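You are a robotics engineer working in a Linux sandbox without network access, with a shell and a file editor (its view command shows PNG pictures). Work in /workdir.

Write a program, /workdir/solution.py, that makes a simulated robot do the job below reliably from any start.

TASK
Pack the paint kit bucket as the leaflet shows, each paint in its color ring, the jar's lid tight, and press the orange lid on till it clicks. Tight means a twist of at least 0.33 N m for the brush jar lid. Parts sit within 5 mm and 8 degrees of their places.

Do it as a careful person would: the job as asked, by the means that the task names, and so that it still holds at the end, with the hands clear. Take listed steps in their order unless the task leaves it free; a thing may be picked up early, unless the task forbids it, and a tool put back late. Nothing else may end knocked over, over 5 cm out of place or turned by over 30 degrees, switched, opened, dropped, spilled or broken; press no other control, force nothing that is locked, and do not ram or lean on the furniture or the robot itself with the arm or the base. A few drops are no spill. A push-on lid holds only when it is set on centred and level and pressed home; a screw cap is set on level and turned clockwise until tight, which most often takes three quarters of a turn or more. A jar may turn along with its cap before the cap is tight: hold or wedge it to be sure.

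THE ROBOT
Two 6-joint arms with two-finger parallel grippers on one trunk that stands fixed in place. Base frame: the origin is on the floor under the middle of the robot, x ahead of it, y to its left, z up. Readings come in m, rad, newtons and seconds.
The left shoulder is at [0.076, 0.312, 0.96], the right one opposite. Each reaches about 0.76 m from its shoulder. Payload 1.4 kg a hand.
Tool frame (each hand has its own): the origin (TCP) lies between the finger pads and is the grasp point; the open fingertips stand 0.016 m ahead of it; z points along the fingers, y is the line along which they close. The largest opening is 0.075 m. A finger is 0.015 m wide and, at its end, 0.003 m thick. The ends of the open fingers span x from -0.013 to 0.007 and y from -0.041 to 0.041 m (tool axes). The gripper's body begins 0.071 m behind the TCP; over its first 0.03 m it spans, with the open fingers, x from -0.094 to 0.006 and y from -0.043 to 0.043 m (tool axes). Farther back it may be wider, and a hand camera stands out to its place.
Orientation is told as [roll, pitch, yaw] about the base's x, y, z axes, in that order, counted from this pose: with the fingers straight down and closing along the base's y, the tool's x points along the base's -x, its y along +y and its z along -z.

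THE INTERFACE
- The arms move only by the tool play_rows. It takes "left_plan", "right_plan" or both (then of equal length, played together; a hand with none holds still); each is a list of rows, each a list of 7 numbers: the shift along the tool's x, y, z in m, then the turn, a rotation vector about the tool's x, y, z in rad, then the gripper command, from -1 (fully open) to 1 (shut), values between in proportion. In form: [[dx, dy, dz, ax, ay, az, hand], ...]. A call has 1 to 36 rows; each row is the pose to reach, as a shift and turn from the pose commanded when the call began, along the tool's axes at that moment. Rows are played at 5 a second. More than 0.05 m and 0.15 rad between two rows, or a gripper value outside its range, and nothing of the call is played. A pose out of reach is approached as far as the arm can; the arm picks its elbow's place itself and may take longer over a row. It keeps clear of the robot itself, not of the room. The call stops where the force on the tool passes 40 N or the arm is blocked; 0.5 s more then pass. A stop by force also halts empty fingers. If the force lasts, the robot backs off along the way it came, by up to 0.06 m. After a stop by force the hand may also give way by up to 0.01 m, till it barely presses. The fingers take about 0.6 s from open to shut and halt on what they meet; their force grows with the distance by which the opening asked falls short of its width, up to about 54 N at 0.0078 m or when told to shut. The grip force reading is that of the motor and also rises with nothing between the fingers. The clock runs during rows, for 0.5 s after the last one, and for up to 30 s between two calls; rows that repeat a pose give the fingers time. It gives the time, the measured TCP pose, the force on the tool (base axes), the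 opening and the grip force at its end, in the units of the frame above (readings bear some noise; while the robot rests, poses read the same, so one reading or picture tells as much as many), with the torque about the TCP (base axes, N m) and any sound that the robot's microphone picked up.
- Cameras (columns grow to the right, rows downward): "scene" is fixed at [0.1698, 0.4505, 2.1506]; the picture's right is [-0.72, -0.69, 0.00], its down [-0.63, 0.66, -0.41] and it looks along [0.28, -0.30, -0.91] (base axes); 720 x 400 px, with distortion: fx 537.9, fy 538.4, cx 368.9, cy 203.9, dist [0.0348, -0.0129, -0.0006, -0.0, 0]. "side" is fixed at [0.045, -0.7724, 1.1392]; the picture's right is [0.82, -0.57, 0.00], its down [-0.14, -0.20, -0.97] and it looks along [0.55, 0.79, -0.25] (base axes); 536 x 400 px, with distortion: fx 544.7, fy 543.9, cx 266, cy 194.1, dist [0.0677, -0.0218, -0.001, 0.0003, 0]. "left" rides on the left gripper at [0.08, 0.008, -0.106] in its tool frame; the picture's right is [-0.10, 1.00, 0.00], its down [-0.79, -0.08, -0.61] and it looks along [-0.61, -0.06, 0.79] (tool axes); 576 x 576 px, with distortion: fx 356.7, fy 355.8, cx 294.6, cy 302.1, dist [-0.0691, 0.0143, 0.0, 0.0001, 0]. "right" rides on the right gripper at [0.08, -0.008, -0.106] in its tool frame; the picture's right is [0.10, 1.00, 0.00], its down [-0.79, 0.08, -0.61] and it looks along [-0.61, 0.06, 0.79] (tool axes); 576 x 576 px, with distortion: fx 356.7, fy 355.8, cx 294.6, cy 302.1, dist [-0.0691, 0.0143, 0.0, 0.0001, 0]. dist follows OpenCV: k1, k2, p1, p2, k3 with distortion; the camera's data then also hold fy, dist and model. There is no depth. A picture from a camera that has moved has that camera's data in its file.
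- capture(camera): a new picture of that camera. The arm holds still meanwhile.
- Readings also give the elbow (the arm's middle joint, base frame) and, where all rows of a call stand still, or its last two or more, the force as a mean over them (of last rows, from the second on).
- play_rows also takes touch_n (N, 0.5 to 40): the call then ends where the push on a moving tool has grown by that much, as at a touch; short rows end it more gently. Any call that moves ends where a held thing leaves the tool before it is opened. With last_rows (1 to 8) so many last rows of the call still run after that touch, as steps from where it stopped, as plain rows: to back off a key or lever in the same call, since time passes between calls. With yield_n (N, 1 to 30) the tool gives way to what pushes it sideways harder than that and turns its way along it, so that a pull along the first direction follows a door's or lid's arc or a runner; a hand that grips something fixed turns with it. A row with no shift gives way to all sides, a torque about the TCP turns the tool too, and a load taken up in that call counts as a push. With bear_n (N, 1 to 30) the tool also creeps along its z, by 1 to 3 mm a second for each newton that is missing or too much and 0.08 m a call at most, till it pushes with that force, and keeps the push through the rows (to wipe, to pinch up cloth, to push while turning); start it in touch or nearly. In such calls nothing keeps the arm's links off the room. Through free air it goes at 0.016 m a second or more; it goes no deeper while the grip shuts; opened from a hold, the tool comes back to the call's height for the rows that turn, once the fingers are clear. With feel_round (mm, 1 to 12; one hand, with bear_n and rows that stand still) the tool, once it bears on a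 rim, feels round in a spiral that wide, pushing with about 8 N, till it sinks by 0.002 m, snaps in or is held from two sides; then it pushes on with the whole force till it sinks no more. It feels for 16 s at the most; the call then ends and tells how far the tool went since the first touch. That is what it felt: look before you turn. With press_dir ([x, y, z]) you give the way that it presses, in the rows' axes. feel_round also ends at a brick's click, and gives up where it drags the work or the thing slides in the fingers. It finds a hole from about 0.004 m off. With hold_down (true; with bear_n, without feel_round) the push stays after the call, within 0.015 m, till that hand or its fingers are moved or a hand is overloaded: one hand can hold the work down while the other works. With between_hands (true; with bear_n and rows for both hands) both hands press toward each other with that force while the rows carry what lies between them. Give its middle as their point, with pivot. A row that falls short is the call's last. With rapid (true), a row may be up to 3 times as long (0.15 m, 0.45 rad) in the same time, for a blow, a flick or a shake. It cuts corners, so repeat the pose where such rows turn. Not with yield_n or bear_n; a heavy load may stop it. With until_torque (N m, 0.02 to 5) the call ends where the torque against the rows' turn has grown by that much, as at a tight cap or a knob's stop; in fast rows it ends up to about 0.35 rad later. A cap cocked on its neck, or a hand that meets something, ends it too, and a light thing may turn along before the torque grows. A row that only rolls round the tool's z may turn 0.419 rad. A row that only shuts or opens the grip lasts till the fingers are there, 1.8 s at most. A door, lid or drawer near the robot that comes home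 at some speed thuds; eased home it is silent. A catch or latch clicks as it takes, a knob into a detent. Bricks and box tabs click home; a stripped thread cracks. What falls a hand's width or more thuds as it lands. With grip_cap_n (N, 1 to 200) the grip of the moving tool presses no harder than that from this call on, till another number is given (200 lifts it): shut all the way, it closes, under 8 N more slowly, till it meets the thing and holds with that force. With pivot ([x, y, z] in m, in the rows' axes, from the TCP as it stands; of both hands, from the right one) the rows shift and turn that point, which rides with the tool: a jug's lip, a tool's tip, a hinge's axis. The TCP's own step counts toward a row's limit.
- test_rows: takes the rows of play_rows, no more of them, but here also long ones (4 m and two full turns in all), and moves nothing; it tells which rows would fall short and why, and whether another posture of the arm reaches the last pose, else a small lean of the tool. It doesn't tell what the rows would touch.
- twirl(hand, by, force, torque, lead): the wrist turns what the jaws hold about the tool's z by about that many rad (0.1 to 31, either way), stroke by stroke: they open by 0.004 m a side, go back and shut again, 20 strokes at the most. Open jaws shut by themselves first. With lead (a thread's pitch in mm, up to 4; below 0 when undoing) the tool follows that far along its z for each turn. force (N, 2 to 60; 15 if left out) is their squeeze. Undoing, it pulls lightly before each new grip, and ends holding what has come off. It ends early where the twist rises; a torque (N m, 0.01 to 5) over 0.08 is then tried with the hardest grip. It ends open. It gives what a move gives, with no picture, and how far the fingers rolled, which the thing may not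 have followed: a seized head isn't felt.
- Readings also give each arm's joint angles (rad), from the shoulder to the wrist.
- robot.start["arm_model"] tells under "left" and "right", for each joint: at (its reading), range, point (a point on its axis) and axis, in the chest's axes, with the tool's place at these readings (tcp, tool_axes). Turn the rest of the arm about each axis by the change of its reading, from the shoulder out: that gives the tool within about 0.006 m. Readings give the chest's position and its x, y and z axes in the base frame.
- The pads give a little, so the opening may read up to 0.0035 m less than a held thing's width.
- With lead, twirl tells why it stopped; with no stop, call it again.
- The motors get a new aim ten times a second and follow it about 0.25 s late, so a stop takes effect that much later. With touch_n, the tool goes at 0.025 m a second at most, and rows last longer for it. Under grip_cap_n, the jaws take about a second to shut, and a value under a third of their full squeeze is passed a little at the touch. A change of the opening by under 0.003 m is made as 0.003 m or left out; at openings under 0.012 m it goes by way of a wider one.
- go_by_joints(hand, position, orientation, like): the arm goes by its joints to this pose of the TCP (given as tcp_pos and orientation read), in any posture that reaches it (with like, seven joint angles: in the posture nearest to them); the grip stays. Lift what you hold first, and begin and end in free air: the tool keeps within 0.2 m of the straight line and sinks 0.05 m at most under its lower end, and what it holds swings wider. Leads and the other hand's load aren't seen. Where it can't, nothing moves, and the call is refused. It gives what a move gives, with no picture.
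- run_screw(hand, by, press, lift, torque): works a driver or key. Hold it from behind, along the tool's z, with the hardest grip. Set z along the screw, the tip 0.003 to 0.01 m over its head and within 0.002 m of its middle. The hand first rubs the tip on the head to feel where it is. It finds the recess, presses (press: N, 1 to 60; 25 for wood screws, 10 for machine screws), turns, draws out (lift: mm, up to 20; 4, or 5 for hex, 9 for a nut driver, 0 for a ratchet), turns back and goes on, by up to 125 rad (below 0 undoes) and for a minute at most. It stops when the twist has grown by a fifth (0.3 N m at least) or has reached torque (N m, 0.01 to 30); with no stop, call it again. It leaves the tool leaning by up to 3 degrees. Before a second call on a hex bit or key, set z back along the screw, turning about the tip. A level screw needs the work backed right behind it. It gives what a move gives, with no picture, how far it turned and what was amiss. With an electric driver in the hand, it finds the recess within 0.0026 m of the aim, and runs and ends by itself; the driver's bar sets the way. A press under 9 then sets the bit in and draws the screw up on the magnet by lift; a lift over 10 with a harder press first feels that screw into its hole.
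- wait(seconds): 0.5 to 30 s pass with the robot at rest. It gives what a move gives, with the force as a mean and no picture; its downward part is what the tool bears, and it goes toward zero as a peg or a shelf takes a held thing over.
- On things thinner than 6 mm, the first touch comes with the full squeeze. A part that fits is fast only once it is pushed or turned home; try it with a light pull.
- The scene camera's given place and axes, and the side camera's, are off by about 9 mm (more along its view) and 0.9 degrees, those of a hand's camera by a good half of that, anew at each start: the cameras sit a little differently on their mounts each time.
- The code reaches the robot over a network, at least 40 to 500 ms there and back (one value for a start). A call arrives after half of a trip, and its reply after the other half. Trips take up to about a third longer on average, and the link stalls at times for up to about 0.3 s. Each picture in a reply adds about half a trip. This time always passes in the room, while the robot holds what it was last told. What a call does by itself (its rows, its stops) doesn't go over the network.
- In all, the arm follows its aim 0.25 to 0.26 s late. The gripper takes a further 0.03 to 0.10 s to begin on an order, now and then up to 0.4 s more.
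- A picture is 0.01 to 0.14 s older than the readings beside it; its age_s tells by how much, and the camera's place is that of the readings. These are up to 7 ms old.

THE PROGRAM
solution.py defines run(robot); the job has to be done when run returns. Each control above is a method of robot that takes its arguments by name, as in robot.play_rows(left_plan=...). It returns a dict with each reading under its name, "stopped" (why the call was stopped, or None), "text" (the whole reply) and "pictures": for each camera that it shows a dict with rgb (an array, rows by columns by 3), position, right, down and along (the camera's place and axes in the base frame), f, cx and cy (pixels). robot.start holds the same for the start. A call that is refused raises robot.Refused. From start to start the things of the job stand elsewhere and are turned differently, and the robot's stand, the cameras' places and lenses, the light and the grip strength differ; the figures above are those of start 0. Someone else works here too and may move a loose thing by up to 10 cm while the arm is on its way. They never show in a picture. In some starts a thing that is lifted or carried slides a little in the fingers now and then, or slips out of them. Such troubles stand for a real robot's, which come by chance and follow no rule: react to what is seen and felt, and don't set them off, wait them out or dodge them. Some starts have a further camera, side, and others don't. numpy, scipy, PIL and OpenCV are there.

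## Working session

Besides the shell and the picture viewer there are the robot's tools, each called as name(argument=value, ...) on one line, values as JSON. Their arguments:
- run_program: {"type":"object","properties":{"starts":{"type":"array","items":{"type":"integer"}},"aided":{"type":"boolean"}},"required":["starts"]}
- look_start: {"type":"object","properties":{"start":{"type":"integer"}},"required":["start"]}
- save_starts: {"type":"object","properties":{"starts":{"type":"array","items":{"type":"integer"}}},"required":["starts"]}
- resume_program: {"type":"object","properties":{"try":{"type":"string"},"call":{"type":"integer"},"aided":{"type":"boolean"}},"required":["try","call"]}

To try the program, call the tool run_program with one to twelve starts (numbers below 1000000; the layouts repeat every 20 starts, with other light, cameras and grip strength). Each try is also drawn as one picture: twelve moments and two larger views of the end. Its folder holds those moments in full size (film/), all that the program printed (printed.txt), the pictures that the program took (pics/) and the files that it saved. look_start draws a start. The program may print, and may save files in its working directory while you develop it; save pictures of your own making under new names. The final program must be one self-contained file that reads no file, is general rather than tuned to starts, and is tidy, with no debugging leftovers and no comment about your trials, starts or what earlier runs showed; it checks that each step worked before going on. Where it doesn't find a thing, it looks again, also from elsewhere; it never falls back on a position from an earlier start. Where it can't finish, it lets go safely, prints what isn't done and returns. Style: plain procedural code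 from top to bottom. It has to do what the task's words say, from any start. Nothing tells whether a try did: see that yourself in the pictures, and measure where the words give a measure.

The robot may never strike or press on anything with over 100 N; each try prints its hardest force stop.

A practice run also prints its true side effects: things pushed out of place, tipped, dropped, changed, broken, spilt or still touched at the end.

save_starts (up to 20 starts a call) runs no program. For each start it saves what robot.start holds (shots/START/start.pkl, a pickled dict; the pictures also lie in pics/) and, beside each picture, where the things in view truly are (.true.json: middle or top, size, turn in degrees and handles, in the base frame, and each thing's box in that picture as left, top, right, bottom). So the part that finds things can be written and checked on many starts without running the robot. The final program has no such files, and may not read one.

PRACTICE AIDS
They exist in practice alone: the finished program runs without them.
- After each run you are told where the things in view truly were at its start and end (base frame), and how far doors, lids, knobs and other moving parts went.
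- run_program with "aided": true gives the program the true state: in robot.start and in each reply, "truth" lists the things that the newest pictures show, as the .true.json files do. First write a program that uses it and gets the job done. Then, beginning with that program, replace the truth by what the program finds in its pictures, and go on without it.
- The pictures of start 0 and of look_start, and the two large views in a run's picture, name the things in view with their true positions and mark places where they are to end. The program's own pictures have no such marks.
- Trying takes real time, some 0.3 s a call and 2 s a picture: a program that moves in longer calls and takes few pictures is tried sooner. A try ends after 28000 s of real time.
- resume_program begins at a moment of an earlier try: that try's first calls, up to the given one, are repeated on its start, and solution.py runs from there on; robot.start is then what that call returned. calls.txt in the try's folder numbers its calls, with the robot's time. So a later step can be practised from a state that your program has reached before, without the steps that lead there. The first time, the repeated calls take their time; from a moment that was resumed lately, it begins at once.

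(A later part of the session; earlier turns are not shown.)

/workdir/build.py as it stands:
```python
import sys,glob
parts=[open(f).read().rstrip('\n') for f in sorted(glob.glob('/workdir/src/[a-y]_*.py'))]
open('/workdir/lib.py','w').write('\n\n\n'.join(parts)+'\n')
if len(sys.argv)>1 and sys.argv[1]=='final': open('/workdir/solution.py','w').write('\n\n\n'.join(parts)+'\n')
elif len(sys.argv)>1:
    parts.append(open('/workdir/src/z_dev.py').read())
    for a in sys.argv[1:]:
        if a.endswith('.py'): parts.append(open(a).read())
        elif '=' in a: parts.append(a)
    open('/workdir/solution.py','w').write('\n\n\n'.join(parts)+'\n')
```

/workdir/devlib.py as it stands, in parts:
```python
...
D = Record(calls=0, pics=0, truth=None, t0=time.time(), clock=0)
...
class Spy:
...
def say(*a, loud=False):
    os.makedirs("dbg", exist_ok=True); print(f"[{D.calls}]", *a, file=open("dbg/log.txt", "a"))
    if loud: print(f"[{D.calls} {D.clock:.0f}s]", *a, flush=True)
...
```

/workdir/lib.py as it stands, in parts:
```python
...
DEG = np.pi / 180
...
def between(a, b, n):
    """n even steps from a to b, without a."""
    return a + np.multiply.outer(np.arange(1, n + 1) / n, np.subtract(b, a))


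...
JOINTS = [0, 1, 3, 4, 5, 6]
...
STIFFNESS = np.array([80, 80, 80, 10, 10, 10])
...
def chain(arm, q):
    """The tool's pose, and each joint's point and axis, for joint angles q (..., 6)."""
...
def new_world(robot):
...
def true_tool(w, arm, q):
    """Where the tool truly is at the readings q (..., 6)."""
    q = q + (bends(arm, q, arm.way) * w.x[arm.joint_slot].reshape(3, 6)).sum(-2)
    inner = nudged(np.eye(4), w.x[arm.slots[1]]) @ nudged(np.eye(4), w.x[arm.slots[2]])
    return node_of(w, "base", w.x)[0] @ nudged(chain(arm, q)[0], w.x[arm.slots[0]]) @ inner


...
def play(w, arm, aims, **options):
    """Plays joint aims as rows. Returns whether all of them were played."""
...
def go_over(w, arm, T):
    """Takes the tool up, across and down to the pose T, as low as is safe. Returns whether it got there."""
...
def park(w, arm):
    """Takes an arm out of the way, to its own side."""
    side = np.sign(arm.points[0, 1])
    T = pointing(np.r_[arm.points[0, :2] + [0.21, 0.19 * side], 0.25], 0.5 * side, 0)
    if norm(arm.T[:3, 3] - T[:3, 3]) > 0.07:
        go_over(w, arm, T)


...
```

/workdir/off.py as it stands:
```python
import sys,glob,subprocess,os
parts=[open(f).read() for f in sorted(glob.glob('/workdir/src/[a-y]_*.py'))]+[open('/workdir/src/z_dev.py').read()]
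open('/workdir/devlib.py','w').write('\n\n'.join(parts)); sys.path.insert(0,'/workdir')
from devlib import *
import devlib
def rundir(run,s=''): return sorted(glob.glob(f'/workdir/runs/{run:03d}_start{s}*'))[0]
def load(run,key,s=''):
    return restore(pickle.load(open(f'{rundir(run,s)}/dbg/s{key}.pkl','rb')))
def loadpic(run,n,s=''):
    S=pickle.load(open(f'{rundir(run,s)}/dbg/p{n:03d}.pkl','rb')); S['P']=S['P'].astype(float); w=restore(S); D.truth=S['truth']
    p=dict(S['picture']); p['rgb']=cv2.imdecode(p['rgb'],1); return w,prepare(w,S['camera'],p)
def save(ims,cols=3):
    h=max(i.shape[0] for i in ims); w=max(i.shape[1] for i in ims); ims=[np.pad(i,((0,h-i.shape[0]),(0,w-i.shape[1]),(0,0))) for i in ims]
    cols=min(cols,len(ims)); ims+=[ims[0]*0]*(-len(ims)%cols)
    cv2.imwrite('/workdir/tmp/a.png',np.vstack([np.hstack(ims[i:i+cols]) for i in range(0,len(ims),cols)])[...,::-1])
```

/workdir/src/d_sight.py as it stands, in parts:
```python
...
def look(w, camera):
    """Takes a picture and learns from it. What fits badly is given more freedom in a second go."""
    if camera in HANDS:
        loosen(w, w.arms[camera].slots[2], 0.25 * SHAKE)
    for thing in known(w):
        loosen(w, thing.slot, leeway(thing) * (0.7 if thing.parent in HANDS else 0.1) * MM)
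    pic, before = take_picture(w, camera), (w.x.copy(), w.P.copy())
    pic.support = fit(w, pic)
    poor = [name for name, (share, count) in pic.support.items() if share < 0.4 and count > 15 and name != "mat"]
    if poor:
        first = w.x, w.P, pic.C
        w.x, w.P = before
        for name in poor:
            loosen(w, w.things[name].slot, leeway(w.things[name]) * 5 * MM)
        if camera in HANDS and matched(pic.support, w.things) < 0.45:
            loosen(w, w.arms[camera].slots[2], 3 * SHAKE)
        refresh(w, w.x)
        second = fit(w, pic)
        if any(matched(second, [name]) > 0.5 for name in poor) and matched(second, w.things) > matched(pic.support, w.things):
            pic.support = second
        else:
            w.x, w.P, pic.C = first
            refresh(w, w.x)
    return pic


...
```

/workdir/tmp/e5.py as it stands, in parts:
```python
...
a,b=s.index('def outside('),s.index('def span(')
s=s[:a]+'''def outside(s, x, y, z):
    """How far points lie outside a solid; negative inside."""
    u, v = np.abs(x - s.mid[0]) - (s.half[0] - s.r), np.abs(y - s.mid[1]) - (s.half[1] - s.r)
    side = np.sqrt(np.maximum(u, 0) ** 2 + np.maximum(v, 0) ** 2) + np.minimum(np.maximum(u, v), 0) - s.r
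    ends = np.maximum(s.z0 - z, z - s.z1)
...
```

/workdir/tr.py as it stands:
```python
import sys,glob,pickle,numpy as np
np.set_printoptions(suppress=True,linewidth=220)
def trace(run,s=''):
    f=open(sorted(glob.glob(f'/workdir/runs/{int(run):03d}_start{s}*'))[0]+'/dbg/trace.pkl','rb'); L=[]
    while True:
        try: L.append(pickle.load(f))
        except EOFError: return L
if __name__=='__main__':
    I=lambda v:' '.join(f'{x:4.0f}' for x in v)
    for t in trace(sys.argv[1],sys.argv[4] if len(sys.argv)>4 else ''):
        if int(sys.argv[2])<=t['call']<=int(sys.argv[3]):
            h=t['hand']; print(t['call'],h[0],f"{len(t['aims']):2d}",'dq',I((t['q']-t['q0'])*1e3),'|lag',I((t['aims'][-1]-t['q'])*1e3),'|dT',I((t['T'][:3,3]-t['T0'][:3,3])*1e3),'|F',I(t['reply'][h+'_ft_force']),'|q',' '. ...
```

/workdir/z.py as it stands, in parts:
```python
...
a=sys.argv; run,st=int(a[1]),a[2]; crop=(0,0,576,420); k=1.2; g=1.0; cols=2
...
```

```bash
cd /workdir; ./lg 42 | head -12 | cut -c1-200; ./lg 42 | grep -E "(purple|blue) 2 sh" | sed 's/\.[0-9]\b//g; s/\. / /g' | cut -c1-170
```

```text
[1] time_s: 0.9
left_tcp_pos: [0.2461, 0.4828, 1.0076]
left_orientation: [0.007, 0.007, 0.009]
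left_ft_force: [0.3, 0.1, 0.4]
left_torque: [-0.02, -0.01, -0.03]
left_opening: 0.0749
left_finger_force: 0.1
left_joint angles: [-0.667, 0.087, 0.0, 1.627, 1.428, 1.58, -0.658]
left_elbow: [0.0938, 0.3269, 1.
[1] lag [-0.5 -0.1 0.1 -0. 0. -0.5]
[2] time_s: 1.8
left_tcp_pos: [0.2461, 0.4828, 1.0076]
[728] purple 2 shoulder home [1 -0 4] 3 d [-0 0 -14] dev [2 -1] dq [-0 27 4 -12 -2 -3] lag [-7 -18 24 -24 -13 4] [-0 13 7 -3 -0 -2]
[735] purple 2 shoulder home [-3 2 -9] 3 d [-3 3 -16] dev [-0 0] dq [0 17 28 -17 0 -0] lag [-6 3 39 -29 -11 13] [-0 22 -1 -3 -0 4 ]
[742] purple 2 shoulder home [0 -1 5] 3 d [-2 2 -10] dev [-0 0] dq [1 9 21 -12 1 1] lag [-5 -23 25 -23 -8 14] [-0 31 -9 -2 1 3]
[749] purple 2 shoulder home [0 -0 1 ] 3 d [-3 2 -15] dev [-0 0] dq [0 18 23 -15 -1 -1] lag [-8 -3 28 -27 -16 11] [-1 22 -7 -3 -3 3]
[756] purple 2 shoulder home [0 -0 6] 3 d [-2 2 -12] dev [-0 0] dq [1 25 -0 1 -0 -0] lag [-5 -13 9 -11 -9 11] [-0 15 -2 -3 2 2]
[763] purple 2 shoulder home [-0 0 -2] 3 d [-3 3 -12] dev [-1 1] dq [0 7 31 -14 1 -1] lag [-9 -16 32 -27 -14 9] [-2 33 -12 -4 -4 0]
[770] purple 2 shoulder home [0 -0 1 ] 3 d [-2 1 -10] dev [0 -0] dq [0 15 12 -8 -0 -0] lag [-7 -7 18 -21 -14 10] [-0 25 -6 -3 -2 1]
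[777] purple 2 shoulder home [0 -0 5] 3 d [-2 1 -9] dev [-0 0] dq [1 15 6 -3 1 0] lag [-6 -28 26 -22 -8 9] [-1 21 6 -9 1 -0]
[1000] blue 2 shoulder home [0 -1 5] 3 d [-1 1 -7] dev [0 -0] dq [0 15 -0 -4 -0 -1] lag [-7 -0 7 -10 -12 -11] [-0 26 -4 3 -0 -0]
[1007] blue 2 shoulder home [-0 1 1] 3 d [-2 2 -10] dev [0 0 ] dq [-0 18 4 -3 -0 -0] lag [-8 -2 16 -14 -10 -9] [-1 23 -1 -2 0 1]
[1014] blue 2 shoulder home [-2 2 -3] 3 d [-4 3 -15] dev [-0 0] dq [1 23 13 -6 1 2] lag [-6 2 17 -17 -7 -7] [-1 18 -9 -1 2 -0]
[1021] blue 2 shoulder home [0 0 0 ] 3 d [-2 1 -7] dev [-0 0] dq [0 12 7 -5 0 -0 ] lag [-7 -0 12 -13 -11 -12] [-1 29 -8 1 -0 -2]
[1028] blue 2 shoulder home [0 -0 0] 3 d [-2 2 -10] dev [0 -0] dq [1 20 2 -3 -0 1] lag [-6 1 8 -15 -11 -9] [-0 21 -6 -3 0 -1]
[1035] blue 2 shoulder home [-1 1 4] 3 d [-1 1 -8] dev [-0 0 ] dq [0 14 5 -5 -0 0 ] lag [-6 -9 9 -12 -12 -11] [0 27 -9 2 -0 -1]
[1040] blue 2 shoulder home [0 0 -1 ] 1 d [-1 1 -9] dev [0 -0 ] dq [1 19 -1 0 0 1] lag [-7 -2 19 -17 -14 -13] [-1 22 7 -9 -4 -5]
[1047] blue 2 shoulder home [2 -1 8] 3 d [-1 1 -9 ] dev [0 -0] dq [2 20 -4 0 2 4 ] lag [-5 0 -6 -2 -10 -10] [-0 21 -14 6 -1 -4]
```

```bash
cd /workdir && cat > tmp/q3.py <<'E'
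from off import *
from tr import trace
I=lambda v:' '.join(f'{x:4.0f}' for x in v)
w=load(40,24,13); prev=None
for t in trace(42):
    if 728<t['call']<=756:
        h=t['hand']; arm=w.arms[h]; qr=np.array(t['reply'][h+'_joint angles'])[JOINTS]
        tool,points,axes=chain(arm,t['q']); F=np.array(t['reply'][h+'_ft_force']); M=np.array(t['reply'][h+'_torque'])
        tau=np.cross(axes,tool[:3,3]-points)@F+axes@M
        print(t['call'],f"{len(t['aims']):2d}",'daim',I((t['aims'][-1]-t['a0'])[1:4]*1e3),'dq',I((t['q']-t['q0'])[1:4]*1e3),'true dq',I((qr-(prev if prev is not None else qr))[1:4]*1e3),'q-qr',I((t['q']-qr)[1:4]*1e3),'lag',I((t['aims'][-1]-t['q'])[1:4]*1e3),'tau/K',I((-tau/STIFFNESS)[1:4]*1e3),'dT',I((t['T'][:3,3]-t['T0'][:3,3])*1e3), f"{qr[2]:.2f}")
        prev=qr
E
./r tmp/q3.py
```

```text
729  1 daim  -13   -8    3 dq    0   -4    1 true dq    0    0    0 q-qr   -0    2   -0 lag   -0    4   -1 tau/K    9    7   32 dT    0   -0    1 0.60
730  4 daim   61 -143  103 dq   48 -142   98 true dq   46 -137   96 q-qr    2   -4    2 lag   12    3    4 tau/K  -10  -16 -147 dT    1   -1   12 0.46
731 10 daim -114  201 -124 dq  -81  191  -99 true dq  -81  191  -98 q-qr    2   -4    1 lag  -20   13  -22 tau/K   -6   -4   -7 dT   -5    7   -9 0.65
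732 11 daim   -1  -16   -8 dq   -2  -16  -12 true dq   -5  -12  -14 q-qr    5   -8    3 lag  -19   13  -17 tau/K   -4   -3  -14 dT    5   -4    6 0.64
733 10 daim   19  -37   29 dq   -6  -59   38 true dq   -2  -70   42 q-qr    0    3   -1 lag    6   35  -26 tau/K   15   10   35 dT    3   -2   19 0.57
735  7 daim   38  -13    9 dq   18   29  -17 true dq   21   27  -16 q-qr    0   -1    1 lag   23   -2   -4 tau/K   14   10   28 dT   -2    2  -17 0.60
736  1 daim  -23    2    4 dq    2   -9    4 true dq   -2   -2    0 q-qr    4   -8    5 lag   -2    9   -4 tau/K   -2   -3  -25 dT    1   -1    1 0.60
737  5 daim   83 -192  131 dq   77 -196  135 true dq   76 -192  133 q-qr    5  -12    7 lag    4   13   -8 tau/K   -5   -9  -89 dT   -1    1   11 0.41
738  8 daim   -4   43  -36 dq   17   34  -21 true dq   15   37  -21 q-qr    7  -15    7 lag  -17   22  -22 tau/K   -9   -9  -63 dT   -2    2  -18 0.44
739 11 daim -126  234 -151 dq -107  233 -150 true dq -103  225 -147 q-qr    3   -7    4 lag  -36   23  -23 tau/K    4   15  142 dT   -1    1   -6 0.67
740 12 daim  -13    1   -0 dq  -25   -1   -0 true dq  -24   -4    0 q-qr    2   -3    3 lag  -23   24  -23 tau/K    8   15  121 dT    3    0   13 0.66
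742  8 daim   65  -13    9 dq   10   22  -12 true dq    9   25  -12 q-qr    3   -7    4 lag   31  -10   -2 tau/K    5    4    9 dT   -2    1  -11 0.69
743  1 daim  -31   10    2 dq   -3    4   -1 true dq   -2    1    0 q-qr    2   -5    3 lag    3   -4    1 tau/K   -1    1    8 dT   -0    0    0 0.69
744  4 daim   35  -82   64 dq   13  -67   54 true dq   10  -64   54 q-qr    5   -7    3 lag   25  -19   11 tau/K  -11  -20 -162 dT    0   -0   11 0.62
745  9 daim  -66   91  -70 dq  -17   55  -40 true dq  -15   54  -42 q-qr    3   -6    5 lag  -24   17  -18 tau/K    3    6   52 dT   -1    1   -6 0.68
746 10 daim   -2   10  -12 dq   -5    1   -7 true dq   -4    0   -5 q-qr    2   -5    3 lag  -21   25  -24 tau/K    5    9   75 dT    1   -1    2 0.68
747 10 daim   21  -33   22 dq    1  -30   22 true dq    5  -38   28 q-qr   -2    3   -2 lag   -1   23  -23 tau/K    5    5   20 dT    1   -1    7 0.64
749  8 daim   45  -13    9 dq   19   23  -15 true dq   18   24  -14 q-qr    1   -3    1 lag   22   -8   -4 tau/K   -7  -14 -117 dT   -2    2  -16 0.67
750  1 daim  -22    8    4 dq    2   -7    5 true dq    0   -4    2 q-qr    3   -6    3 lag   -2    7   -5 tau/K   -5   -4  -12 dT    0   -0    0 0.66
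751  5 daim   55 -131   99 dq   31 -113   84 true dq   33 -115   85 q-qr    1   -4    3 lag   22  -12   10 tau/K   -9  -14 -118 dT    0   -0   13 0.55
752  9 daim  -92  156 -118 dq  -46  127  -87 true dq  -47  126  -85 q-qr    2   -3    1 lag  -24   18  -22 tau/K    3    9   81 dT   -2    1  -10 0.67
753 11 daim   -1    4  -14 dq   -5   12  -20 true dq   -4    9  -20 q-qr    1   -0    1 lag  -20    9  -15 tau/K   13   20  142 dT    2   -2   -0 0.68
754 11 daim    0   -8    7 dq   -6  -10    4 true dq   -1  -16    7 q-qr   -4    6   -2 lag  -14   11  -13 tau/K    9   13   98 dT    1   -2    5 0.67
756  8 daim   54  -13    9 dq   26   -0    1 true dq   22    5    0 q-qr   -1    2   -2 lag   15   -3   -4 tau/K    9   10   58 dT   -1    1  -13 0.67
```

```bash
cd /workdir && grep -H "NOTE LOST" runs/*/dbg/log.txt | cut -c1-120; for r in 36 40; do ./sm $r | grep -E "####|FAIL|hunt" | cut -c1-150; done
```

```text
runs/040_start13/dbg/log.txt:[140] NOTE LOST bucket at [621.4   2.9  20.9]
#### /workdir/runs/036_start10
24 tray [575] R37/-1 xxxSET-FAIL[622] hunt bucket xxv 
26 brush 2 [693] R0/90 TAKE-FAIL[697] hunt brush 2 R8/5 TAKE-FAIL[704] hunt brush 2 R8/6 v 
27 dauber 1 [735] L15/0 v SET-FAIL[763] hunt dauber 1 END real 1835 
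#### /workdir/runs/036_start5
1 brush 2 [32] R21/90 {play_rows {} stopped in row 1 (right hand): the force on the tool passed its limit at 40} TAKE-FAIL[53] R21/91 ->(416 -262) v 
15 jar [198] L30/3 xxxxxxxxxxSET-FAIL[324] xxxxxxxxxxSET-FAIL[450] xxxxxxxxxxSET-FAIL[589] xxxxxxxxxxSET-FAIL[735] xxxxxxxxxxSET-FAIL[884] xxxxxxxxxxS
16 cap [1162] R10/-120 xxxxxxxxxxSET-FAIL[1296] xxxxxxxxxxSET-FAIL[1398] v tighten v 
24 tray [1765] R37/-1 xxxxxxxxxxSET-FAIL[1876] xxxxxxxSET-FAIL[1949] hunt bucket v 
#### /workdir/runs/036_start6
0 brush 1 [11] R22/89 TAKE-FAIL[14] R21/92 ->(419 -250) v 
15 jar [189] L30/-1 TAKE-FAIL[193] hunt jar L30/-1 xxv 
20 red [588] L8/-1 v R34/128 TAKE-FAIL[628] hunt red R35/125 TAKE-FAIL[640] hunt red 
25 brush 1 [783] R30/-90 xxxxxxxxxxSET-FAIL[908] xxxxxxxxxxSET-FAIL[1065] xxxxxxxxxxSET-FAIL[1196] ERR ->(462 -296) SET-FAIL[1196] ->(462 -296) SET-FA
#### /workdir/runs/036_start7
13 bucket [122] L37/-0 TAKE-FAIL[130] hunt bucket L37/-0 ->(455 -30) v 
16 cap [226] R22/-0 ->(469 -317) v R0/0 v {play_rows {} right hand out of reach, approached as far as the arm can: row 5 (row 5: jo} R1/82 TAKE-FAIL[3
#### /workdir/runs/036_start8
26 brush 2 [651] R0/89 TAKE-FAIL[655] hunt brush 2 R0/89 TAKE-FAIL[675] hunt brush 2 R0/90 TAKE-FAIL[695] hunt brush 2 R0/93 TAKE-FAIL[715] hunt brush
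#### /workdir/runs/036_start9
1 brush 2 [39] R21/91 {play_rows {} stopped in row 1 (right hand): the force on the tool passed its limit at 40} TAKE-FAIL[60] R21/92 ->(412 -248) v 
4 dauber 2 [134] R8/3 TAKE-FAIL[136] hunt dauber 2 R10/-88 ->(413 -382) v 
15 jar [212] L30/-2 xxxxxxxxxxSET-FAIL[353] xxxxxxxxxxSET-FAIL[454] xxxxxxSET-FAIL[521] hunt bucket xxxxxxxxxxSET-FAIL[658] xxxxxxxxxxSET-FAIL[763] xx
#### /workdir/runs/040_start11
21 purple [493] L22/-7 xxxxxxxxxxSET-FAIL[581] ->(400 350) v L30/-0 v 
#### /workdir/runs/040_start13
13 bucket [124] L30/0 ->(455 -30) {play_rows {} stopped in row 1 (left hand): the held thing left the tool; the commanded p} SET-FAIL[140] NOTE LOST b
24 tray [717] R37/0 xxxxxxxxxxSET-FAIL[838] v 
#### /workdir/runs/040_start14
24 tray [642] R37/1 TAKE-FAIL[661] R37/2 TAKE-FAIL[663] R45/5 v 
#### /workdir/runs/040_start15
1 brush 2 [36] R15/90 TAKE-FAIL[40] L21/-91 ->(412 386) v 
21 purple [501] L22/1 SET-FAIL[513] ->(428 243) v L22/-0 xxv 
24 tray [646] R37/0 xxxxSET-FAIL[712] hunt bucket xxv 
#### /workdir/runs/040_start16
16 cap [225] R0/-120 xxxxxxxxxxSET-FAIL[391] v screw_on regrip regrip tighten v 
24 tray [749] R37/-0 TAKE-FAIL[753] R37/-1 TAKE-FAIL[759] hunt tray R45/-2 TAKE-FAIL[772] hunt tray R30/0 TAKE-FAIL[791] R37/-0 xv 
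#### /workdir/runs/040_start17
21 purple [466] L22/5 SET-FAIL[475] ->(422 289) v L30/0 v 
24 tray [583] R37/-1 xxxxxxxxxxSET-FAIL[707] xv 
#### /workdir/runs/040_start18
1 brush 2 [30] R15/90 TAKE-FAIL[34] L21/-91 ->(412 366) v 
16 cap [230] R10/-120 v hunt tray screw_on regrip regrip tighten v 
22 blue [549] L10/43 v SET-FAIL[589] hunt blue END real 1595 
#### /workdir/runs/040_start19
24 tray [557] R45/1 TAKE-FAIL[561] hunt tray R45/1 TAKE-FAIL[571] hunt tray R45/2 v 
```

```bash
cd /workdir && cp -r src tmp/src_ctx8 && cat sub.py && sed -i 's/(0.7 if thing.parent in HANDS else 0.1)/(HELD if thing.parent in HANDS else 0.1)/' src/d_sight.py && echo "HELD = 0.7" >> src/d_sight.py && time (for h in 0.7 0.3 0.1; do echo "== $h"; python bench.py "x:HELD=$h" runs=040 only=paint,varnish,jar,cap; done)
```

```text
def sub(f,a,b,n=1):
    f='/workdir/src/'+f if '/' not in f else f
    s=open(f).read(); assert s.count(a)>=1,(f,a); open(f,'w').write(s.replace(a,b) if n==0 else s.replace(a,b,n))
== 0.7
jar[16] rms 0.85 max 1.2 m[0.2 0.  0.1] s0.53/0.64
cap[8] rms 1.20 max 1.6 m[ 0.6 -0.5  0.6] s0.67/0.46
varnish[8] rms 0.68 max 1.1 m[ 0.2 -0.   0.8] s0.59/0.60
paint[48] rms 1.40 max 3.1 m[ 0.4  0.  -1.2] s0.49/0.59
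== 0.3
jar[16] rms 0.76 max 1.2 m[ 0.1 -0.   0.1] s0.51/0.64
cap[8] rms 1.17 max 1.6 m[ 0.6 -0.5  0.6] s0.67/0.48
varnish[8] rms 0.68 max 1.1 m[ 0.3 -0.1  0.7] s0.59/0.60
paint[48] rms 1.44 max 3.9 m[ 0.4 -0.  -1.4] s0.49/0.58
== 0.1
jar[16] rms 0.83 max 1.6 m[0.1 0.  0.1] s0.50/0.64
cap[8] rms 1.16 max 1.6 m[ 0.5 -0.6  0.7] s0.67/0.48
varnish[8] rms 0.70 max 1.2 m[ 0.3 -0.2  0.6] s0.58/0.60
paint[48] rms 1.41 max 4.3 m[ 0.5  0.  -1.1] s0.48/0.58
real	4m54.417s
user	9m34.825s
sys	0m3.455s
```

```bash
cd /workdir && python bench.py "x:HELD=0.4" runs=040 only=paint v | sort -k2,2 -s | sed 's/start//' | awk '{print}' | cut -c1-100
```

```text
11 blue 176 (0.8 1.3 1.9) (0.9 1.1 1.2) (0.7 1.9 1.2) 0.40 0.56
13 blue 160 (0.2 -1.2 -1.7) (-0.3 -0.8 -2.2) (-3.3 -1.7 -7.8) 0.52 0.56
14 blue 136 (1.0 0.6 0.1) (0.7 0.7 -0.8) (0.8 0.5 -1.2) 0.54 0.60
15 blue 143 (0.8 0.1 -0.2) (0.1 -0.0 -0.7) (-1.2 -0.9 -7.6) 0.56 0.61
16 blue 186 (0.7 -0.9 -1.2) (0.8 -0.2 -0.9) (-0.6 0.1 -1.6) 0.44 0.52
17 blue 130 (1.3 -2.0 2.0) (-0.5 0.5 -1.5) (-0.8 0.2 -2.2) 0.41 0.58
18 blue 137 (0.4 0.2 -1.8) (-0.8 0.5 -2.4) (-0.9 0.6 -2.3) 0.57 0.58
19 blue 118 (0.1 0.8 -0.5) (-0.2 1.1 -1.7) (-0.7 0.8 -1.8) 0.46 0.59
11 green 185 (-0.0 0.6 -2.2) (-0.1 1.3 -2.8) (-2.3 -0.7 -9.8) 0.59 0.68
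13 green 170 (0.2 -1.0 -2.7) (-1.4 -1.7 -3.0) (-1.9 -1.5 -3.6) 0.47 0.40
14 green 149 (-0.0 0.2 -0.6) (0.4 -0.0 -1.5) (-2.5 -1.6 -8.0) 0.57 0.59
15 green 151 (0.9 -0.5 -2.1) (0.2 -0.9 -2.6) (-1.1 -1.2 -2.9) 0.56 0.56
16 green 194 (0.5 1.1 -0.8) (-0.2 0.5 -1.4) (-0.9 0.6 -2.2) 0.42 0.58
17 green 139 (-0.3 0.3 -1.9) (-0.2 0.5 -2.8) (-0.9 -0.2 -2.9) 0.48 0.45
19 green 127 (-0.9 0.3 -1.8) (-0.9 0.2 -1.7) (-2.8 -0.2 -6.9) 0.62 0.63
11 orange 108 (1.7 1.0 -1.6) (1.6 0.8 -1.0) (0.8 0.5 -1.5) 0.56 0.52
13 orange 114 (-0.1 0.4 -0.6) (0.5 0.8 -1.3) (-0.3 0.4 -0.6) 0.69 0.57
14 orange 103 (0.5 0.2 0.5) (0.9 0.9 -0.4) (0.9 0.9 -0.4) 0.37 0.54
15 orange 105 (1.0 0.6 -0.9) (1.7 1.1 -0.9) (0.9 0.6 -1.0) 0.53 0.55
16 orange 157 (1.5 0.8 -0.4) (1.4 1.4 -0.5) (1.6 0.4 -0.9) 0.62 0.58
17 orange 101 (0.6 -0.6 -0.2) (-0.1 -0.4 -0.5) (-0.1 -0.4 -0.5) 0.67 0.55
18 orange 108 (0.4 0.2 -0.6) (0.4 -0.1 -0.4) (-0.1 -0.2 -1.1) 0.74 0.52
19 orange 96 (1.0 0.8 -0.8) (0.8 0.1 -1.2) (0.7 0.4 -0.3) 0.54 0.55
11 purple 123 (1.5 -0.7 -0.6) (1.6 0.4 -0.4) (1.2 -0.4 0.2) 0.59 0.59
11 purple 169 (0.1 1.5 1.5) (-0.5 1.4 2.2) (-0.0 2.5 2.3) 0.47 0.62
13 purple 130 (0.2 -0.5 -0.8) (1.6 -0.4 -0.2) (1.6 -0.5 -0.5) 0.50 0.63
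14 purple 124 (1.4 -0.7 0.2) (1.6 -0.0 0.1) (1.5 -0.7 0.5) 0.49 0.61
15 purple 126 (1.8 -2.0 0.6) (1.2 -0.6 0.2) (0.2 -0.6 0.4) 0.55 0.63
16 purple 176 (1.3 -1.6 -0.4) (1.4 -1.3 -0.5) (1.5 -0.8 -0.0) 0.56 0.66
17 purple 122 (0.6 -1.6 -0.8) (1.0 -1.1 0.1) (0.4 -1.2 -0.5) 0.38 0.63
18 purple 123 (3.5 -3.3 -3.4) (2.5 -3.0 -2.9) (2.4 -2.8 -2.9) 0.32 0.61
19 purple 110 (0.8 -1.1 0.4) (0.5 -0.1 0.1) (0.3 -0.4 0.5) 0.60 0.60
11 red 116 (-0.0 -0.0 -1.6) (0.1 -0.8 -3.1) (0.0 -1.5 -2.5) 0.39 0.72
13 red 121 (-0.5 0.2 -1.2) (-0.5 -0.2 -1.4) (-1.0 -0.9 -1.3) 0.24 0.76
14 red 111 (1.7 0.4 -1.0) (0.7 -0.2 -1.7) (1.0 -0.7 -1.8) 0.38 0.65
15 red 113 (2.2 0.8 -0.9) (1.8 0.1 -0.7) (2.1 0.2 -1.2) 0.80 0.55
16 red 166 (1.7 0.7 -0.2) (1.4 0.7 0.7) (0.6 1.1 -0.4) 0.48 0.60
17 red 107 (0.0 -1.2 0.0) (0.4 -1.7 -1.6) (0.0 -1.0 -1.7) 0.31 0.55
18 red 115 (0.3 -0.5 -1.3) (-0.3 -1.1 -1.4) (0.2 -0.5 -1.4) 0.73 0.55
19 red 103 (0.4 0.3 -0.9) (0.6 -0.6 -1.1) (0.1 -0.4 -1.4) 0.43 0.66
paint[48] rms 1.43 max 4.1 m[ 0.4 -0.  -1.2] s0.49/0.58
11 yellow 101 (1.2 0.5 -0.7) (0.7 -0.2 -0.7) (1.1 0.1 -1.0) 0.32 0.41
13 yellow 105 (-0.4 1.1 -3.2) (-0.4 1.3 -3.2) (0.3 1.2 -2.8) 0.59 0.53
14 yellow 95 (0.9 0.3 -0.9) (1.1 0.2 -0.6) (0.9 0.1 -0.9) 0.45 0.64
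15 yellow 98 (0.7 0.9 -1.4) (0.3 0.9 -2.8) (0.9 0.4 -2.3) 0.62 0.58
16 yellow 150 (0.6 1.3 -1.0) (1.3 0.5 -0.7) (1.2 0.7 -0.9) 0.40 0.56
17 yellow 93 (-0.6 -1.5 -0.4) (-0.7 -2.2 -0.2) (-0.3 -2.0 -0.3) 0.26 0.61
18 yellow 100 (0.8 0.2 -1.6) (1.1 0.4 -2.2) (1.1 0.5 -2.3) 0.45 0.55
19 yellow 89 (0.4 0.2 -2.1) (1.1 0.5 -1.7) (0.0 -0.5 -2.0) 0.50 0.52
```

```bash
cd /workdir && ./sm 40 | grep -E "yellow|orange|red|purple|blue|green|varnish" | grep -E "^(1[7-9]|2[0-3])" | sed 's/\[[0-9]*\]//g' | awk '{k=$2; $1=""; $2=""; a[k]=a[k] " |" $0} END{for(k in a) print k, a[k]}' | cut -c1-260
```

```text
orange  |  L0/-41 v |  L0/-30 v |  L0/-45 v |  L0/-60 v |  L0/-56 v |  L0/-75 v |  L0/-59 v |  L0/-58 v
varnish  |  L30/4 v |  L37/-12 xv |  L37/-8 xv |  L37/-12 v |  L37/-14 v |  L37/-10 v |  L37/-12 xv |  L30/-2 v
purple  |  L22/-7 xxxxxxxxxxSET-FAIL ->(400 350) v L30/-0 v |  L22/1 xxxxxxxv |  L30/2 xv |  L22/1 SET-FAIL ->(428 243) v L22/-0 xxv |  L30/-4 v |  L22/5 SET-FAIL ->(422 289) v L30/0 v |  L30/5 xxv |  L22/5 v
red  |  L10/17 v |  L10/1 v |  L0/-2 xv |  L0/0 v |  L15/-3 xv |  L0/-4 v |  L0/-3 v |  L0/-1 v
yellow  |  L20/75 v |  L10/-18 v |  L10/-30 v |  L10/-31 v |  L10/-37 v |  L22/-7 v |  L10/-43 v |  L10/-33 v
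green  |  L10/71 v |  L10/74 xv |  L10/72 v |  L10/73 v |  L10/87 v |  L10/86 v |  L10/75 v
blue  |  L22/-3 v |  L10/18 v |  L10/29 xv |  L10/31 v |  L10/28 v |  L10/45 v |  L10/43 v SET-FAIL hunt blue END real 1595 |  L10/29 v
```

```bash
cd /workdir && ./lg 40 13 | awk '/STEP 22/,/STEP 23/' | sed 's/low:.*|/|/' | cut -c1-130; cat z.py | head -30
```

```text
[622] == STEP 22 pack blue real 1603
[622] take blue at [450.4 191. -0.1] left merit 5.0 lean 10 bearing 18
[626] look 157 l all 0.72 | blue 0.75/72 err [-0.4 5.4 -4.1] tilt 0.0/0
[629] look 158 l all 0.76 | blue 0.86/88 err [-0.5 5.4 -4.1] tilt 0.0/0
[631] shut 24.6
[631] take -> True
[631] set blue w 24.6 on caddy [495.6 -9.3 7.8]
[636] look 159 l all 0.76 | blue 0.73/59 err [1. -0.5 -0.6] rel tilt 9.7/10
[638] look 160 l all 0.70 | blue 0.63/60 err [0. -0.9 -1.7] rel tilt 0.3/0
[642] look 161 l all 0.68 | blue 0.54/59 err [-0.3 -0.5 -2.2] rel tilt 0.5/1
[644] look 162 l all 0.70 | blue 0.50/60 err [-0.6 -0.5 -2.4] rel tilt 0.3/0
[647] look 163 l all 0.68 | blue 0.40/45 err [-1.6 -0.5 -2.6] rel tilt 0.5/0
[648] lower True from [0.7 0.1 29. ] to [-1.2 0.2 1.7] drop 6 Fz 0.5->0.3
[652] look 164 l all 0.68 | blue 0.44/54 err [-1. -0.9 -0.3] rel tilt 0.6/0
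[652] set_down -> True
[652] == STEP 23 pack green real 1662
# z.py run start n1 n2.. [crop=] [k=] [g=gain] [pre] [raw]: refit and draw at high zoom
from off import *
import sys
a=sys.argv; run,st=int(a[1]),a[2]; crop=(0,0,576,420); k=1.2; g=1.0; cols=2
for s in a:
    if s.startswith('crop='): crop=[int(v) for v in s[5:].split(',')]
    if s.startswith('k='): k=float(s[2:])
    if s.startswith('g='): g=float(s[2:])
    if s.startswith('c='): cols=int(s[2:])
ims=[]
for n in [int(s) for s in a[3:] if s.isdigit()]:
    w,pic=loadpic(run,n,st)
    if 'pre' not in a: S=fit(w,pic); print(n,{x:f'{v[0]:.2f}/{v[1]}' for x,v in S.items()}.__repr__().replace("'",'').replace('np.str_',''))
    T=known(w); E=visible_edges(pic,pic.C,T,T); uv=project(pic,pic.C,E.P); off,sure=find_edges(pic,uv,E.n,E.step,2)
    im=cv2.resize((255*np.clip(pic.image/255,0,1)**(1/g)).astype('u1'),None,fx=k,fy=k,interpolation=cv2.INTER_CUBIC)
    if 'raw' not in a:
        for u,o,s in zip(uv,off,sure): cv2.circle(im,tuple(int(round(v)) for v in (u+.5)*k-.5),1,(0,255,0) if s>.3 and abs(o)<1.2 else (255,0,255),-1)
    im=im[int(crop[1]*k):int(crop[3]*k),int(crop[0]*k):int(crop[2]*k)].copy(); cv2.putText(im,str(n),(4,16),0,.5,(255,255,0),1); ims.append(im)
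save(ims,cols)
```

```bash
cd /workdir && python z.py 40 13 162 163 crop=130,130,430,400 k=2.2 >/dev/null && cp tmp/a.png tmp/b.png && python z.py 40 13 162 163 crop=130,130,430,400 k=2.2 raw > /dev/null && python -c "
import cv2,numpy as np; cv2.imwrite('tmp/a.png',np.vstack([cv2.imread('tmp/b.png'),cv2.imread('tmp/a.png')]))"
```

```text
(no output)
```

View /workdir/tmp/a.png

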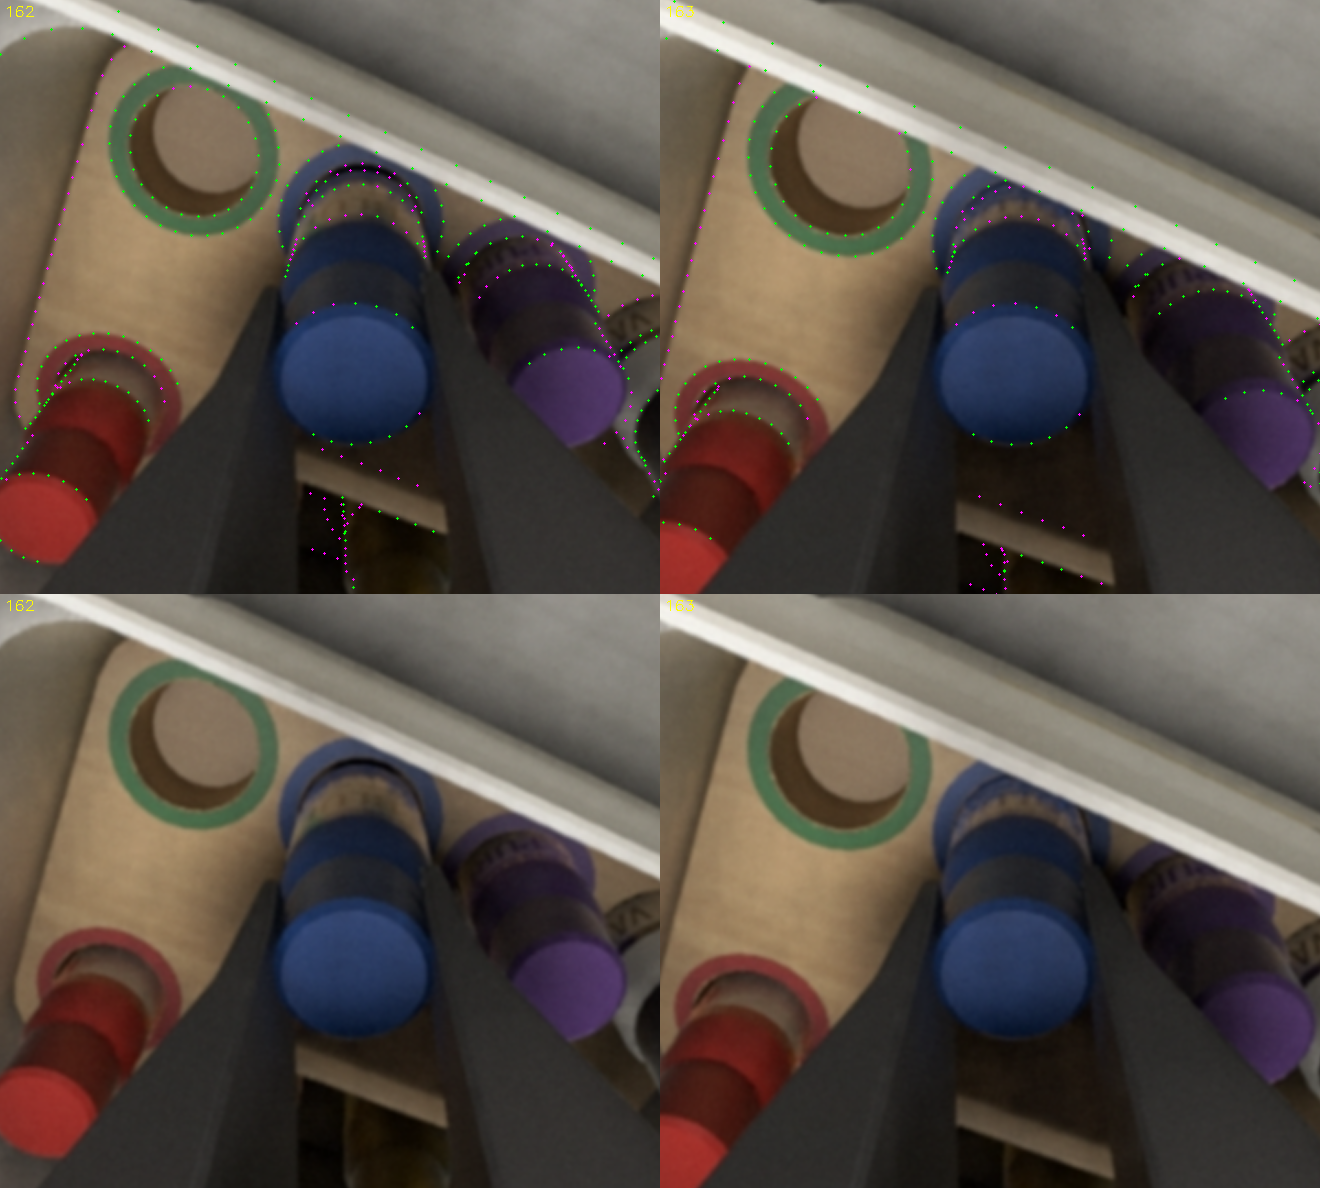

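```bash
cd /workdir && ./lg 40 18 | awk '/STEP 22/,/hunt blue/' | sed 's/low:.*|/|/' | cut -c1-130; python tr.py 40 563 586 18 | cut -c1-140
```

```text
[549] == STEP 22 pack blue real 1408
[549] take blue at [454.7 195.6 -0. ] left merit 5.0 lean 10 bearing 43
[553] look 133 l all 0.72 | blue 0.77/73 err [5.2 10.5 -7.8] tilt 0.0/0
[556] look 134 l all 0.73 | blue 0.84/89 err [5.1 10.4 -7.8] tilt 0.0/0
[559] look 135 l all 0.73 | blue 0.87/90 err [5.1 10.4 -7.8] tilt 0.0/0
[561] shut 24.8
[561] take -> True
[561] set blue w 24.8 on caddy [497.7 -9.7 7.7]
[566] look 136 l all 0.77 | blue 0.69/67 err [1.2 0.1 -0.3] rel tilt 9.4/10
[568] look 137 l all 0.69 | blue 0.60/68 err [0.3 0.1 -1.9] rel tilt 1.2/1
[572] look 138 l all 0.70 | blue 0.59/68 err [-0.6 0.2 -2.1] rel tilt 0.6/1
[576] look 139 l all 0.69 | blue 0.63/68 err [-1. 0.4 -2.8] rel tilt 0.1/0
[580] look 140 l all 0.70 | blue 0.49/74 err [-2.1 0.2 -7.2] rel tilt 4.2/1
[583] look 141 l all 0.69 | blue 0.57/60 err [-2.5 -0.1 -8. ] rel tilt 4.6/2
[585] lower True from [5.5 -2.3 33.2] to [8.8 -2.8 13.9] drop 6 Fz 1.2->8.0
[589] look 142 l all 0.68 | blue 0.07/45 err [10. -9. -13.3] rel tilt 0.1/26
[589] set_down -> False
[589] hunt blue
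563 l 36 dq  565  247 -312  -35  307 -2354 |lag   14   10   17  -24   17  -26 |dT   41 -149  -18 |F   -4    4   -3 |q 0.68 0.75 0.78 1.40 1.
564 l  6 dq   88   27  -31   -6   49 -367 |lag   11   17    4  -28   15  -20 |dT   -4  -48    3 |F   -5    4   -3 |q 0.76 0.78 0.75 1.39 1.7
565 l  5 dq  -13   58  -61    5    4  -30 |lag    2   32  -28   15   12   -3 |dT   11   -4  -10 |F   -4    4   -3 |q 0.75 0.83 0.69 1.40 1.7
567 l 11 dq   -8  261  -50  -57  -19    5 |lag    4   41  -41   27  -11   -3 |dT   11   -7 -118 |F   -6    5   -1 |q 0.74 1.09 0.64 1.34 1.7
569 l  9 dq   -1   24  -31   30   -7   -1 |lag    4   18   15  -15  -15   -8 |dT   -2    1   -5 |F    0   -0    1 |q 0.74 1.12 0.61 1.37 1.7
570 l  9 dq    3   -1   -6   -2   -2   -1 |lag    2   18    5   -7  -17   -9 |dT    1   -1    1 |F    2   -2    1 |q 0.75 1.12 0.60 1.37 1.7
571 l  9 dq   -6    2  -14   21   -7   -5 |lag    6   17    9  -19  -12   -6 |dT   -0    3    2 |F   -3    2   -1 |q 0.74 1.12 0.59 1.39 1.7
573 l  9 dq   10    0   -8  -12    9    9 |lag    1   17   17  -17  -10   -7 |dT    2   -4    3 |F    1    0    0 |q 0.75 1.12 0.58 1.37 1.7
574 l  8 dq  -10    6    1   12    4    3 |lag    5   11   24  -27  -11  -11 |dT    1    7   -3 |F   -3    3   -1 |q 0.74 1.12 0.58 1.39 1.7
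575 l  9 dq    7    0   23  -25    2   -7 |lag    3   10   -3   -5  -14   -7 |dT    1   -1   -6 |F    1   -1    1 |q 0.75 1.12 0.60 1.36 1.7
577 l 10 dq   -2    5  -78   58   -0    7 |lag    4    5   46  -41  -12  -10 |dT    2   -1   17 |F   -1   -1    0 |q 0.75 1.13 0.52 1.42 1.7
578 l  7 dq    3   -6   88  -54    0   -1 |lag    2   12   -2  -17  -11   -9 |dT   -4    3  -20 |F   -2    0    0 |q 0.75 1.12 0.61 1.37 1.7
579 l 10 dq   -3    1  -67   23    5   -3 |lag    3   14   20  -18  -15   -6 |dT    7   -4   18 |F    2   -2    1 |q 0.75 1.12 0.55 1.39 1.7
581 l 12 dq   -2  -29  122  -99   -2   -5 |lag    5  -22    4   -9  -12   -1 |dT    1    1  -16 |F    5   -5    0 |q 0.74 1.10 0.67 1.29 1.7
582 l  7 dq    1  -19   41  -30    1    1 |lag    4   -5    1  -15  -14   -2 |dT   -0    0   -1 |F    4   -4    2 |q 0.74 1.08 0.71 1.26 1.7
584 l  5 dq    1    0    8  -11    3    0 |lag    3   44   41  -53  -16   -2 |dT    1   -0   -2 |F    1   -3    8 |q 0.75 1.08 0.72 1.25 1.7
585 l  4 dq    2  -20   45  -35    6    0 |lag    1   65   35  -59  -22   -2 |dT    0    1   -1 |F   -3    1    8 |q 0.75 1.06 0.76 1.21 1.7
586 l  4 dq   -1   -1   -6    3    4   -0 |lag    1    1    6   -3   -4    0 |dT    1    0    2 |F   -0   -2    1 |q 0.75 1.06 0.76 1.22 1.7
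```

```bash
cd /workdir && cat > tmp/x_id.py <<'E'
def run(robot):
    w = new_world(Spy(robot)); rng = np.random.default_rng(3)
    for hand, arm in w.arms.items():
        arm.limits[2, 0] = 0.3
        park(w, arm)
    arm = w.arms["left"]; A = np.array([20, 50, 70, 50, 30, 30]) * 1e-3
    for q3 in (1.5, 1.2, 1.0, 0.85, 0.7, 0.55):
        q0 = np.array([0.68, 1.32 - 0.56 * q3 - 0.12, q3, 1.45 - 0.42 * q3, 1.5, -0.16])
        go_over(w, arm, true_tool(w, arm, q0))
        for i in range(24):
            s = rng.choice([-1, 1], 6); s[1:4] = [1 - 2 * (i >> k & 1) for k in range(3)]
            a, b = q0 - s * A, q0 + s * A * 0.8
            play(w, arm, np.r_[between(arm.aim, a, 3), [a], between(a, b, 9), [b, b]])
            pickle.dump((q3, s, arm.aim, arm.q, np.array(w.reply["left_joint angles"])[JOINTS], w.reply["left_ft_force"], w.reply["left_torque"]), open("id.pkl", "ab"))
    say("real", time.time() - D.t0, loud=True)
E
python build.py dev tmp/x_id.py; cat > tmp/q4.py <<'E'
from off import *
w=load(40,24,13); arm=w.arms['left']
for q3 in (1.5, 1.2, 1.0, 0.85, 0.7, 0.55):
    q0 = np.array([0.68, 1.32 - 0.56 * q3 - 0.12, q3, 1.45 - 0.42 * q3, 1.5, -0.16]); T=true_tool(w,arm,q0); print(q3,T[:3,3]*1e3,np.arccos(-T[2,2])/DEG)
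E
./r tmp/q4.py
```

```text
1.5 [390.2  33.8 207.7] 24.035721223699003
1.2 [422.4   8.4 221.7] 24.326210002403208
1.0 [440.4  -5.7 227.3] 24.526725341255453
0.85 [451.9 -14.8 229.6] 24.68092906905565
0.7 [461.6 -22.4 230.3] 24.838523145783967
0.55 [469.3 -28.5 229.4] 24.99959462611151
```

run_program(starts=[13], aided=true)

```text
start 13: the program ran to its end; ended at 556 s after 151 calls; force stops 0; side effects: none; picture: runs/043_start13/film.png
truly, at the start (base frame, m): paint caddy middle [0.505, -0.29, 0.791], turned -90.0 degrees; travel paint middle [0.455, 0.253, 0.79], turned -16.0 degrees; travel paint middle [0.525, 0.385, 0.79], turned 95.0 degrees; travel paint middle [0.455, 0.385, 0.79], turned -90.0 degrees; travel paint middle [0.525, 0.253, 0.79], turned 169.0 degrees; travel paint middle [0.455, 0.187, 0.79], turned 21.0 degrees; travel paint middle [0.455, 0.319, 0.79], turned -53.0 degrees; varnish bottle middle [0.525, 0.319, 0.79], turned -10.0 degrees; brush jar middle [0.525, 0.187, 0.787], turned -90.0 degrees; brush tray middle [0.68, -0.295, 0.766], turned -90.0 degrees; short foam brush middle [0.445, -0.01, 0.757], turned -90.0 degrees; sponge dauber middle [0.45, -0.14, 0.764], turned -90.0 degrees; short foam brush middle [0.5, -0.01, 0.757], turned -90.0 degrees; sponge dauber middle [0.515, -0.14, 0.764], turned -90.0 degrees; brush jar lid middle [0.455, 0.13, 0.757], turned -90.0 degrees; paint kit lid middle [0.665, 0.285, 0.768], turned -90.0 degrees
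truly, at the end (base frame, m): paint caddy middle [0.505, -0.29, 0.791], turned -90.0 degrees; travel paint middle [0.455, 0.253, 0.79], turned -16.0 degrees; travel paint middle [0.525, 0.385, 0.79], turned 95.0 degrees; travel paint middle [0.455, 0.385, 0.79], turned -90.0 degrees; travel paint middle [0.525, 0.253, 0.79], turned 169.0 degrees; travel paint middle [0.455, 0.187, 0.79], turned 21.0 degrees; travel paint middle [0.455, 0.319, 0.79], turned -53.0 degrees; varnish bottle middle [0.525, 0.319, 0.79], turned -10.0 degrees; brush jar middle [0.525, 0.187, 0.787], turned -90.0 degrees; brush tray middle [0.68, -0.295, 0.766], turned -90.0 degrees; short foam brush middle [0.445, -0.01, 0.757], turned -90.0 degrees; sponge dauber middle [0.45, -0.14, 0.764], turned -90.0 degrees; short foam brush middle [0.5, -0.01, 0.757], turned -90.0 degrees; sponge dauber middle [0.515, -0.14, 0.764], turned -90.0 degrees; brush jar lid middle [0.455, 0.13, 0.757], turned -90.0 degrees; paint kit lid middle [0.665, 0.285, 0.768], turned -90.0 degrees
[151 556s] real 254.27838110923767
```

```bash
cd /workdir && cat > tmp/q5.py <<'E'
from off import *
f=open(rundir(43)+'/id.pkl','rb'); L=[]
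while True:
    try: L.append(pickle.load(f))
    except EOFError: break
np.set_printoptions(precision=1,suppress=True)
for q3 in (1.5, 1.2, 1.0, 0.85, 0.7, 0.55):
    R=[l for l in L if l[0]==q3]; S=np.array([l[1] for l in R]); lag=np.array([l[2]-l[3] for l in R])*1e3
    A=np.c_[np.ones(len(R)),S]; C=np.linalg.lstsq(A,lag,rcond=None)[0]; res=lag-A@C
    print('q3',q3,'centre',C[0],'res',np.sqrt((res**2).sum(0)/(len(R)-7)),'q-qr sd',np.std([l[3]-l[4] for l in R],0)*1e3)
    print(' '.join(str(C[1+j]) for j in (1,2,3)),'diag',np.diag(C[1:]))
E
./r tmp/q5.py
```

```text
q3 1.5 centre [ 0.6 -3.2 -1.  -2.4 -1.2 -0.2] res [1.6 2.8 4.3 3.2 2.9 2.2] q-qr sd [0.7 0.9 1.4 0.9 1.1 1. ]
[-0.3 20.3 -0.2 -0.1 -0.6 -0.3] [ 0.1 -0.5 15.4  1.4  0.1 -0.5] [ 0.1 -0.2 -0.4 15.6  0.5  0.9] diag [ 8.2 20.3 15.4 15.6 12.8 11.4]
q3 1.2 centre [-0.1 -3.9  0.7 -2.3 -1.7  0.1] res [1.8 2.7 4.8 2.9 2.1 1.6] q-qr sd [0.6 1.  1.6 1.3 1.4 1. ]
[ 0.2 23.4 -2.3  1.6  0.1  0.3] [-0.2 -0.6 15.1  0.1 -0.   0.8] [ 0.2  0.6 -1.1 15.4  0.6  0.2] diag [ 7.5 23.4 15.1 15.4 12.4 11.4]
q3 1.0 centre [-0.6 -5.5  2.2 -2.6 -0.6 -0.2] res [1.9 3.  5.7 3.1 2.1 1.7] q-qr sd [0.6 0.9 1.3 1.3 0.9 0.8]
[-0.1 25.3 -2.7  0.4 -0.   0.4] [ 0.1  0.6 11.5  2.  -0.2  0.1] [ 0.1 -0.7  1.1 13.1 -0.4  0.2] diag [ 7.8 25.3 11.5 13.1 12.1 10.8]
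q3 0.85 centre [-0.7 -6.5  5.  -4.6 -1.  -0.6] res [1.7 5.1 9.  6.2 2.1 2.1] q-qr sd [0.6 1.  1.9 1.3 1.1 0.9]
[ 0.3 23.1  0.1 -1.6 -0.1 -0.3] [ 0.2 -1.7 13.8 -0.   0.7  0.4] [ 0.1  0.6 -2.2 16.2 -0.7 -0. ] diag [ 7.6 23.1 13.8 16.2 12.  11.2]
q3 0.7 centre [-0.8 -5.7  3.8 -3.8 -1.5 -0.6] res [ 1.7  7.7 14.5  8.3  2.6  2.3] q-qr sd [0.7 1.5 3.1 1.9 1.  1. ]
[ 0.2 23.4 -2.5  1.2  0.4  0.5] [ 0.  -0.6  9.   0.7  0.1  0.1] [ 0.   3.3 -6.8 17.9 -0.2  0.2] diag [ 7.6 23.4  9.  17.9 12.5 11.6]
q3 0.55 centre [-0.9 -5.1  4.2 -3.  -1.2 -1.8] res [ 1.3 10.5 17.5  9.2  2.   1.7] q-qr sd [0.5 2.6 5.1 3.2 0.9 0.6]
[ 0.4 19.6  1.  -1.   0.3  0.3] [ 0.1 -1.   4.1  0.9  0.  -0.6] [-0.2  0.7 -4.4 12.9  0.6  0. ] diag [ 7.7 19.6  4.1 12.9 12.1 10.9]
```

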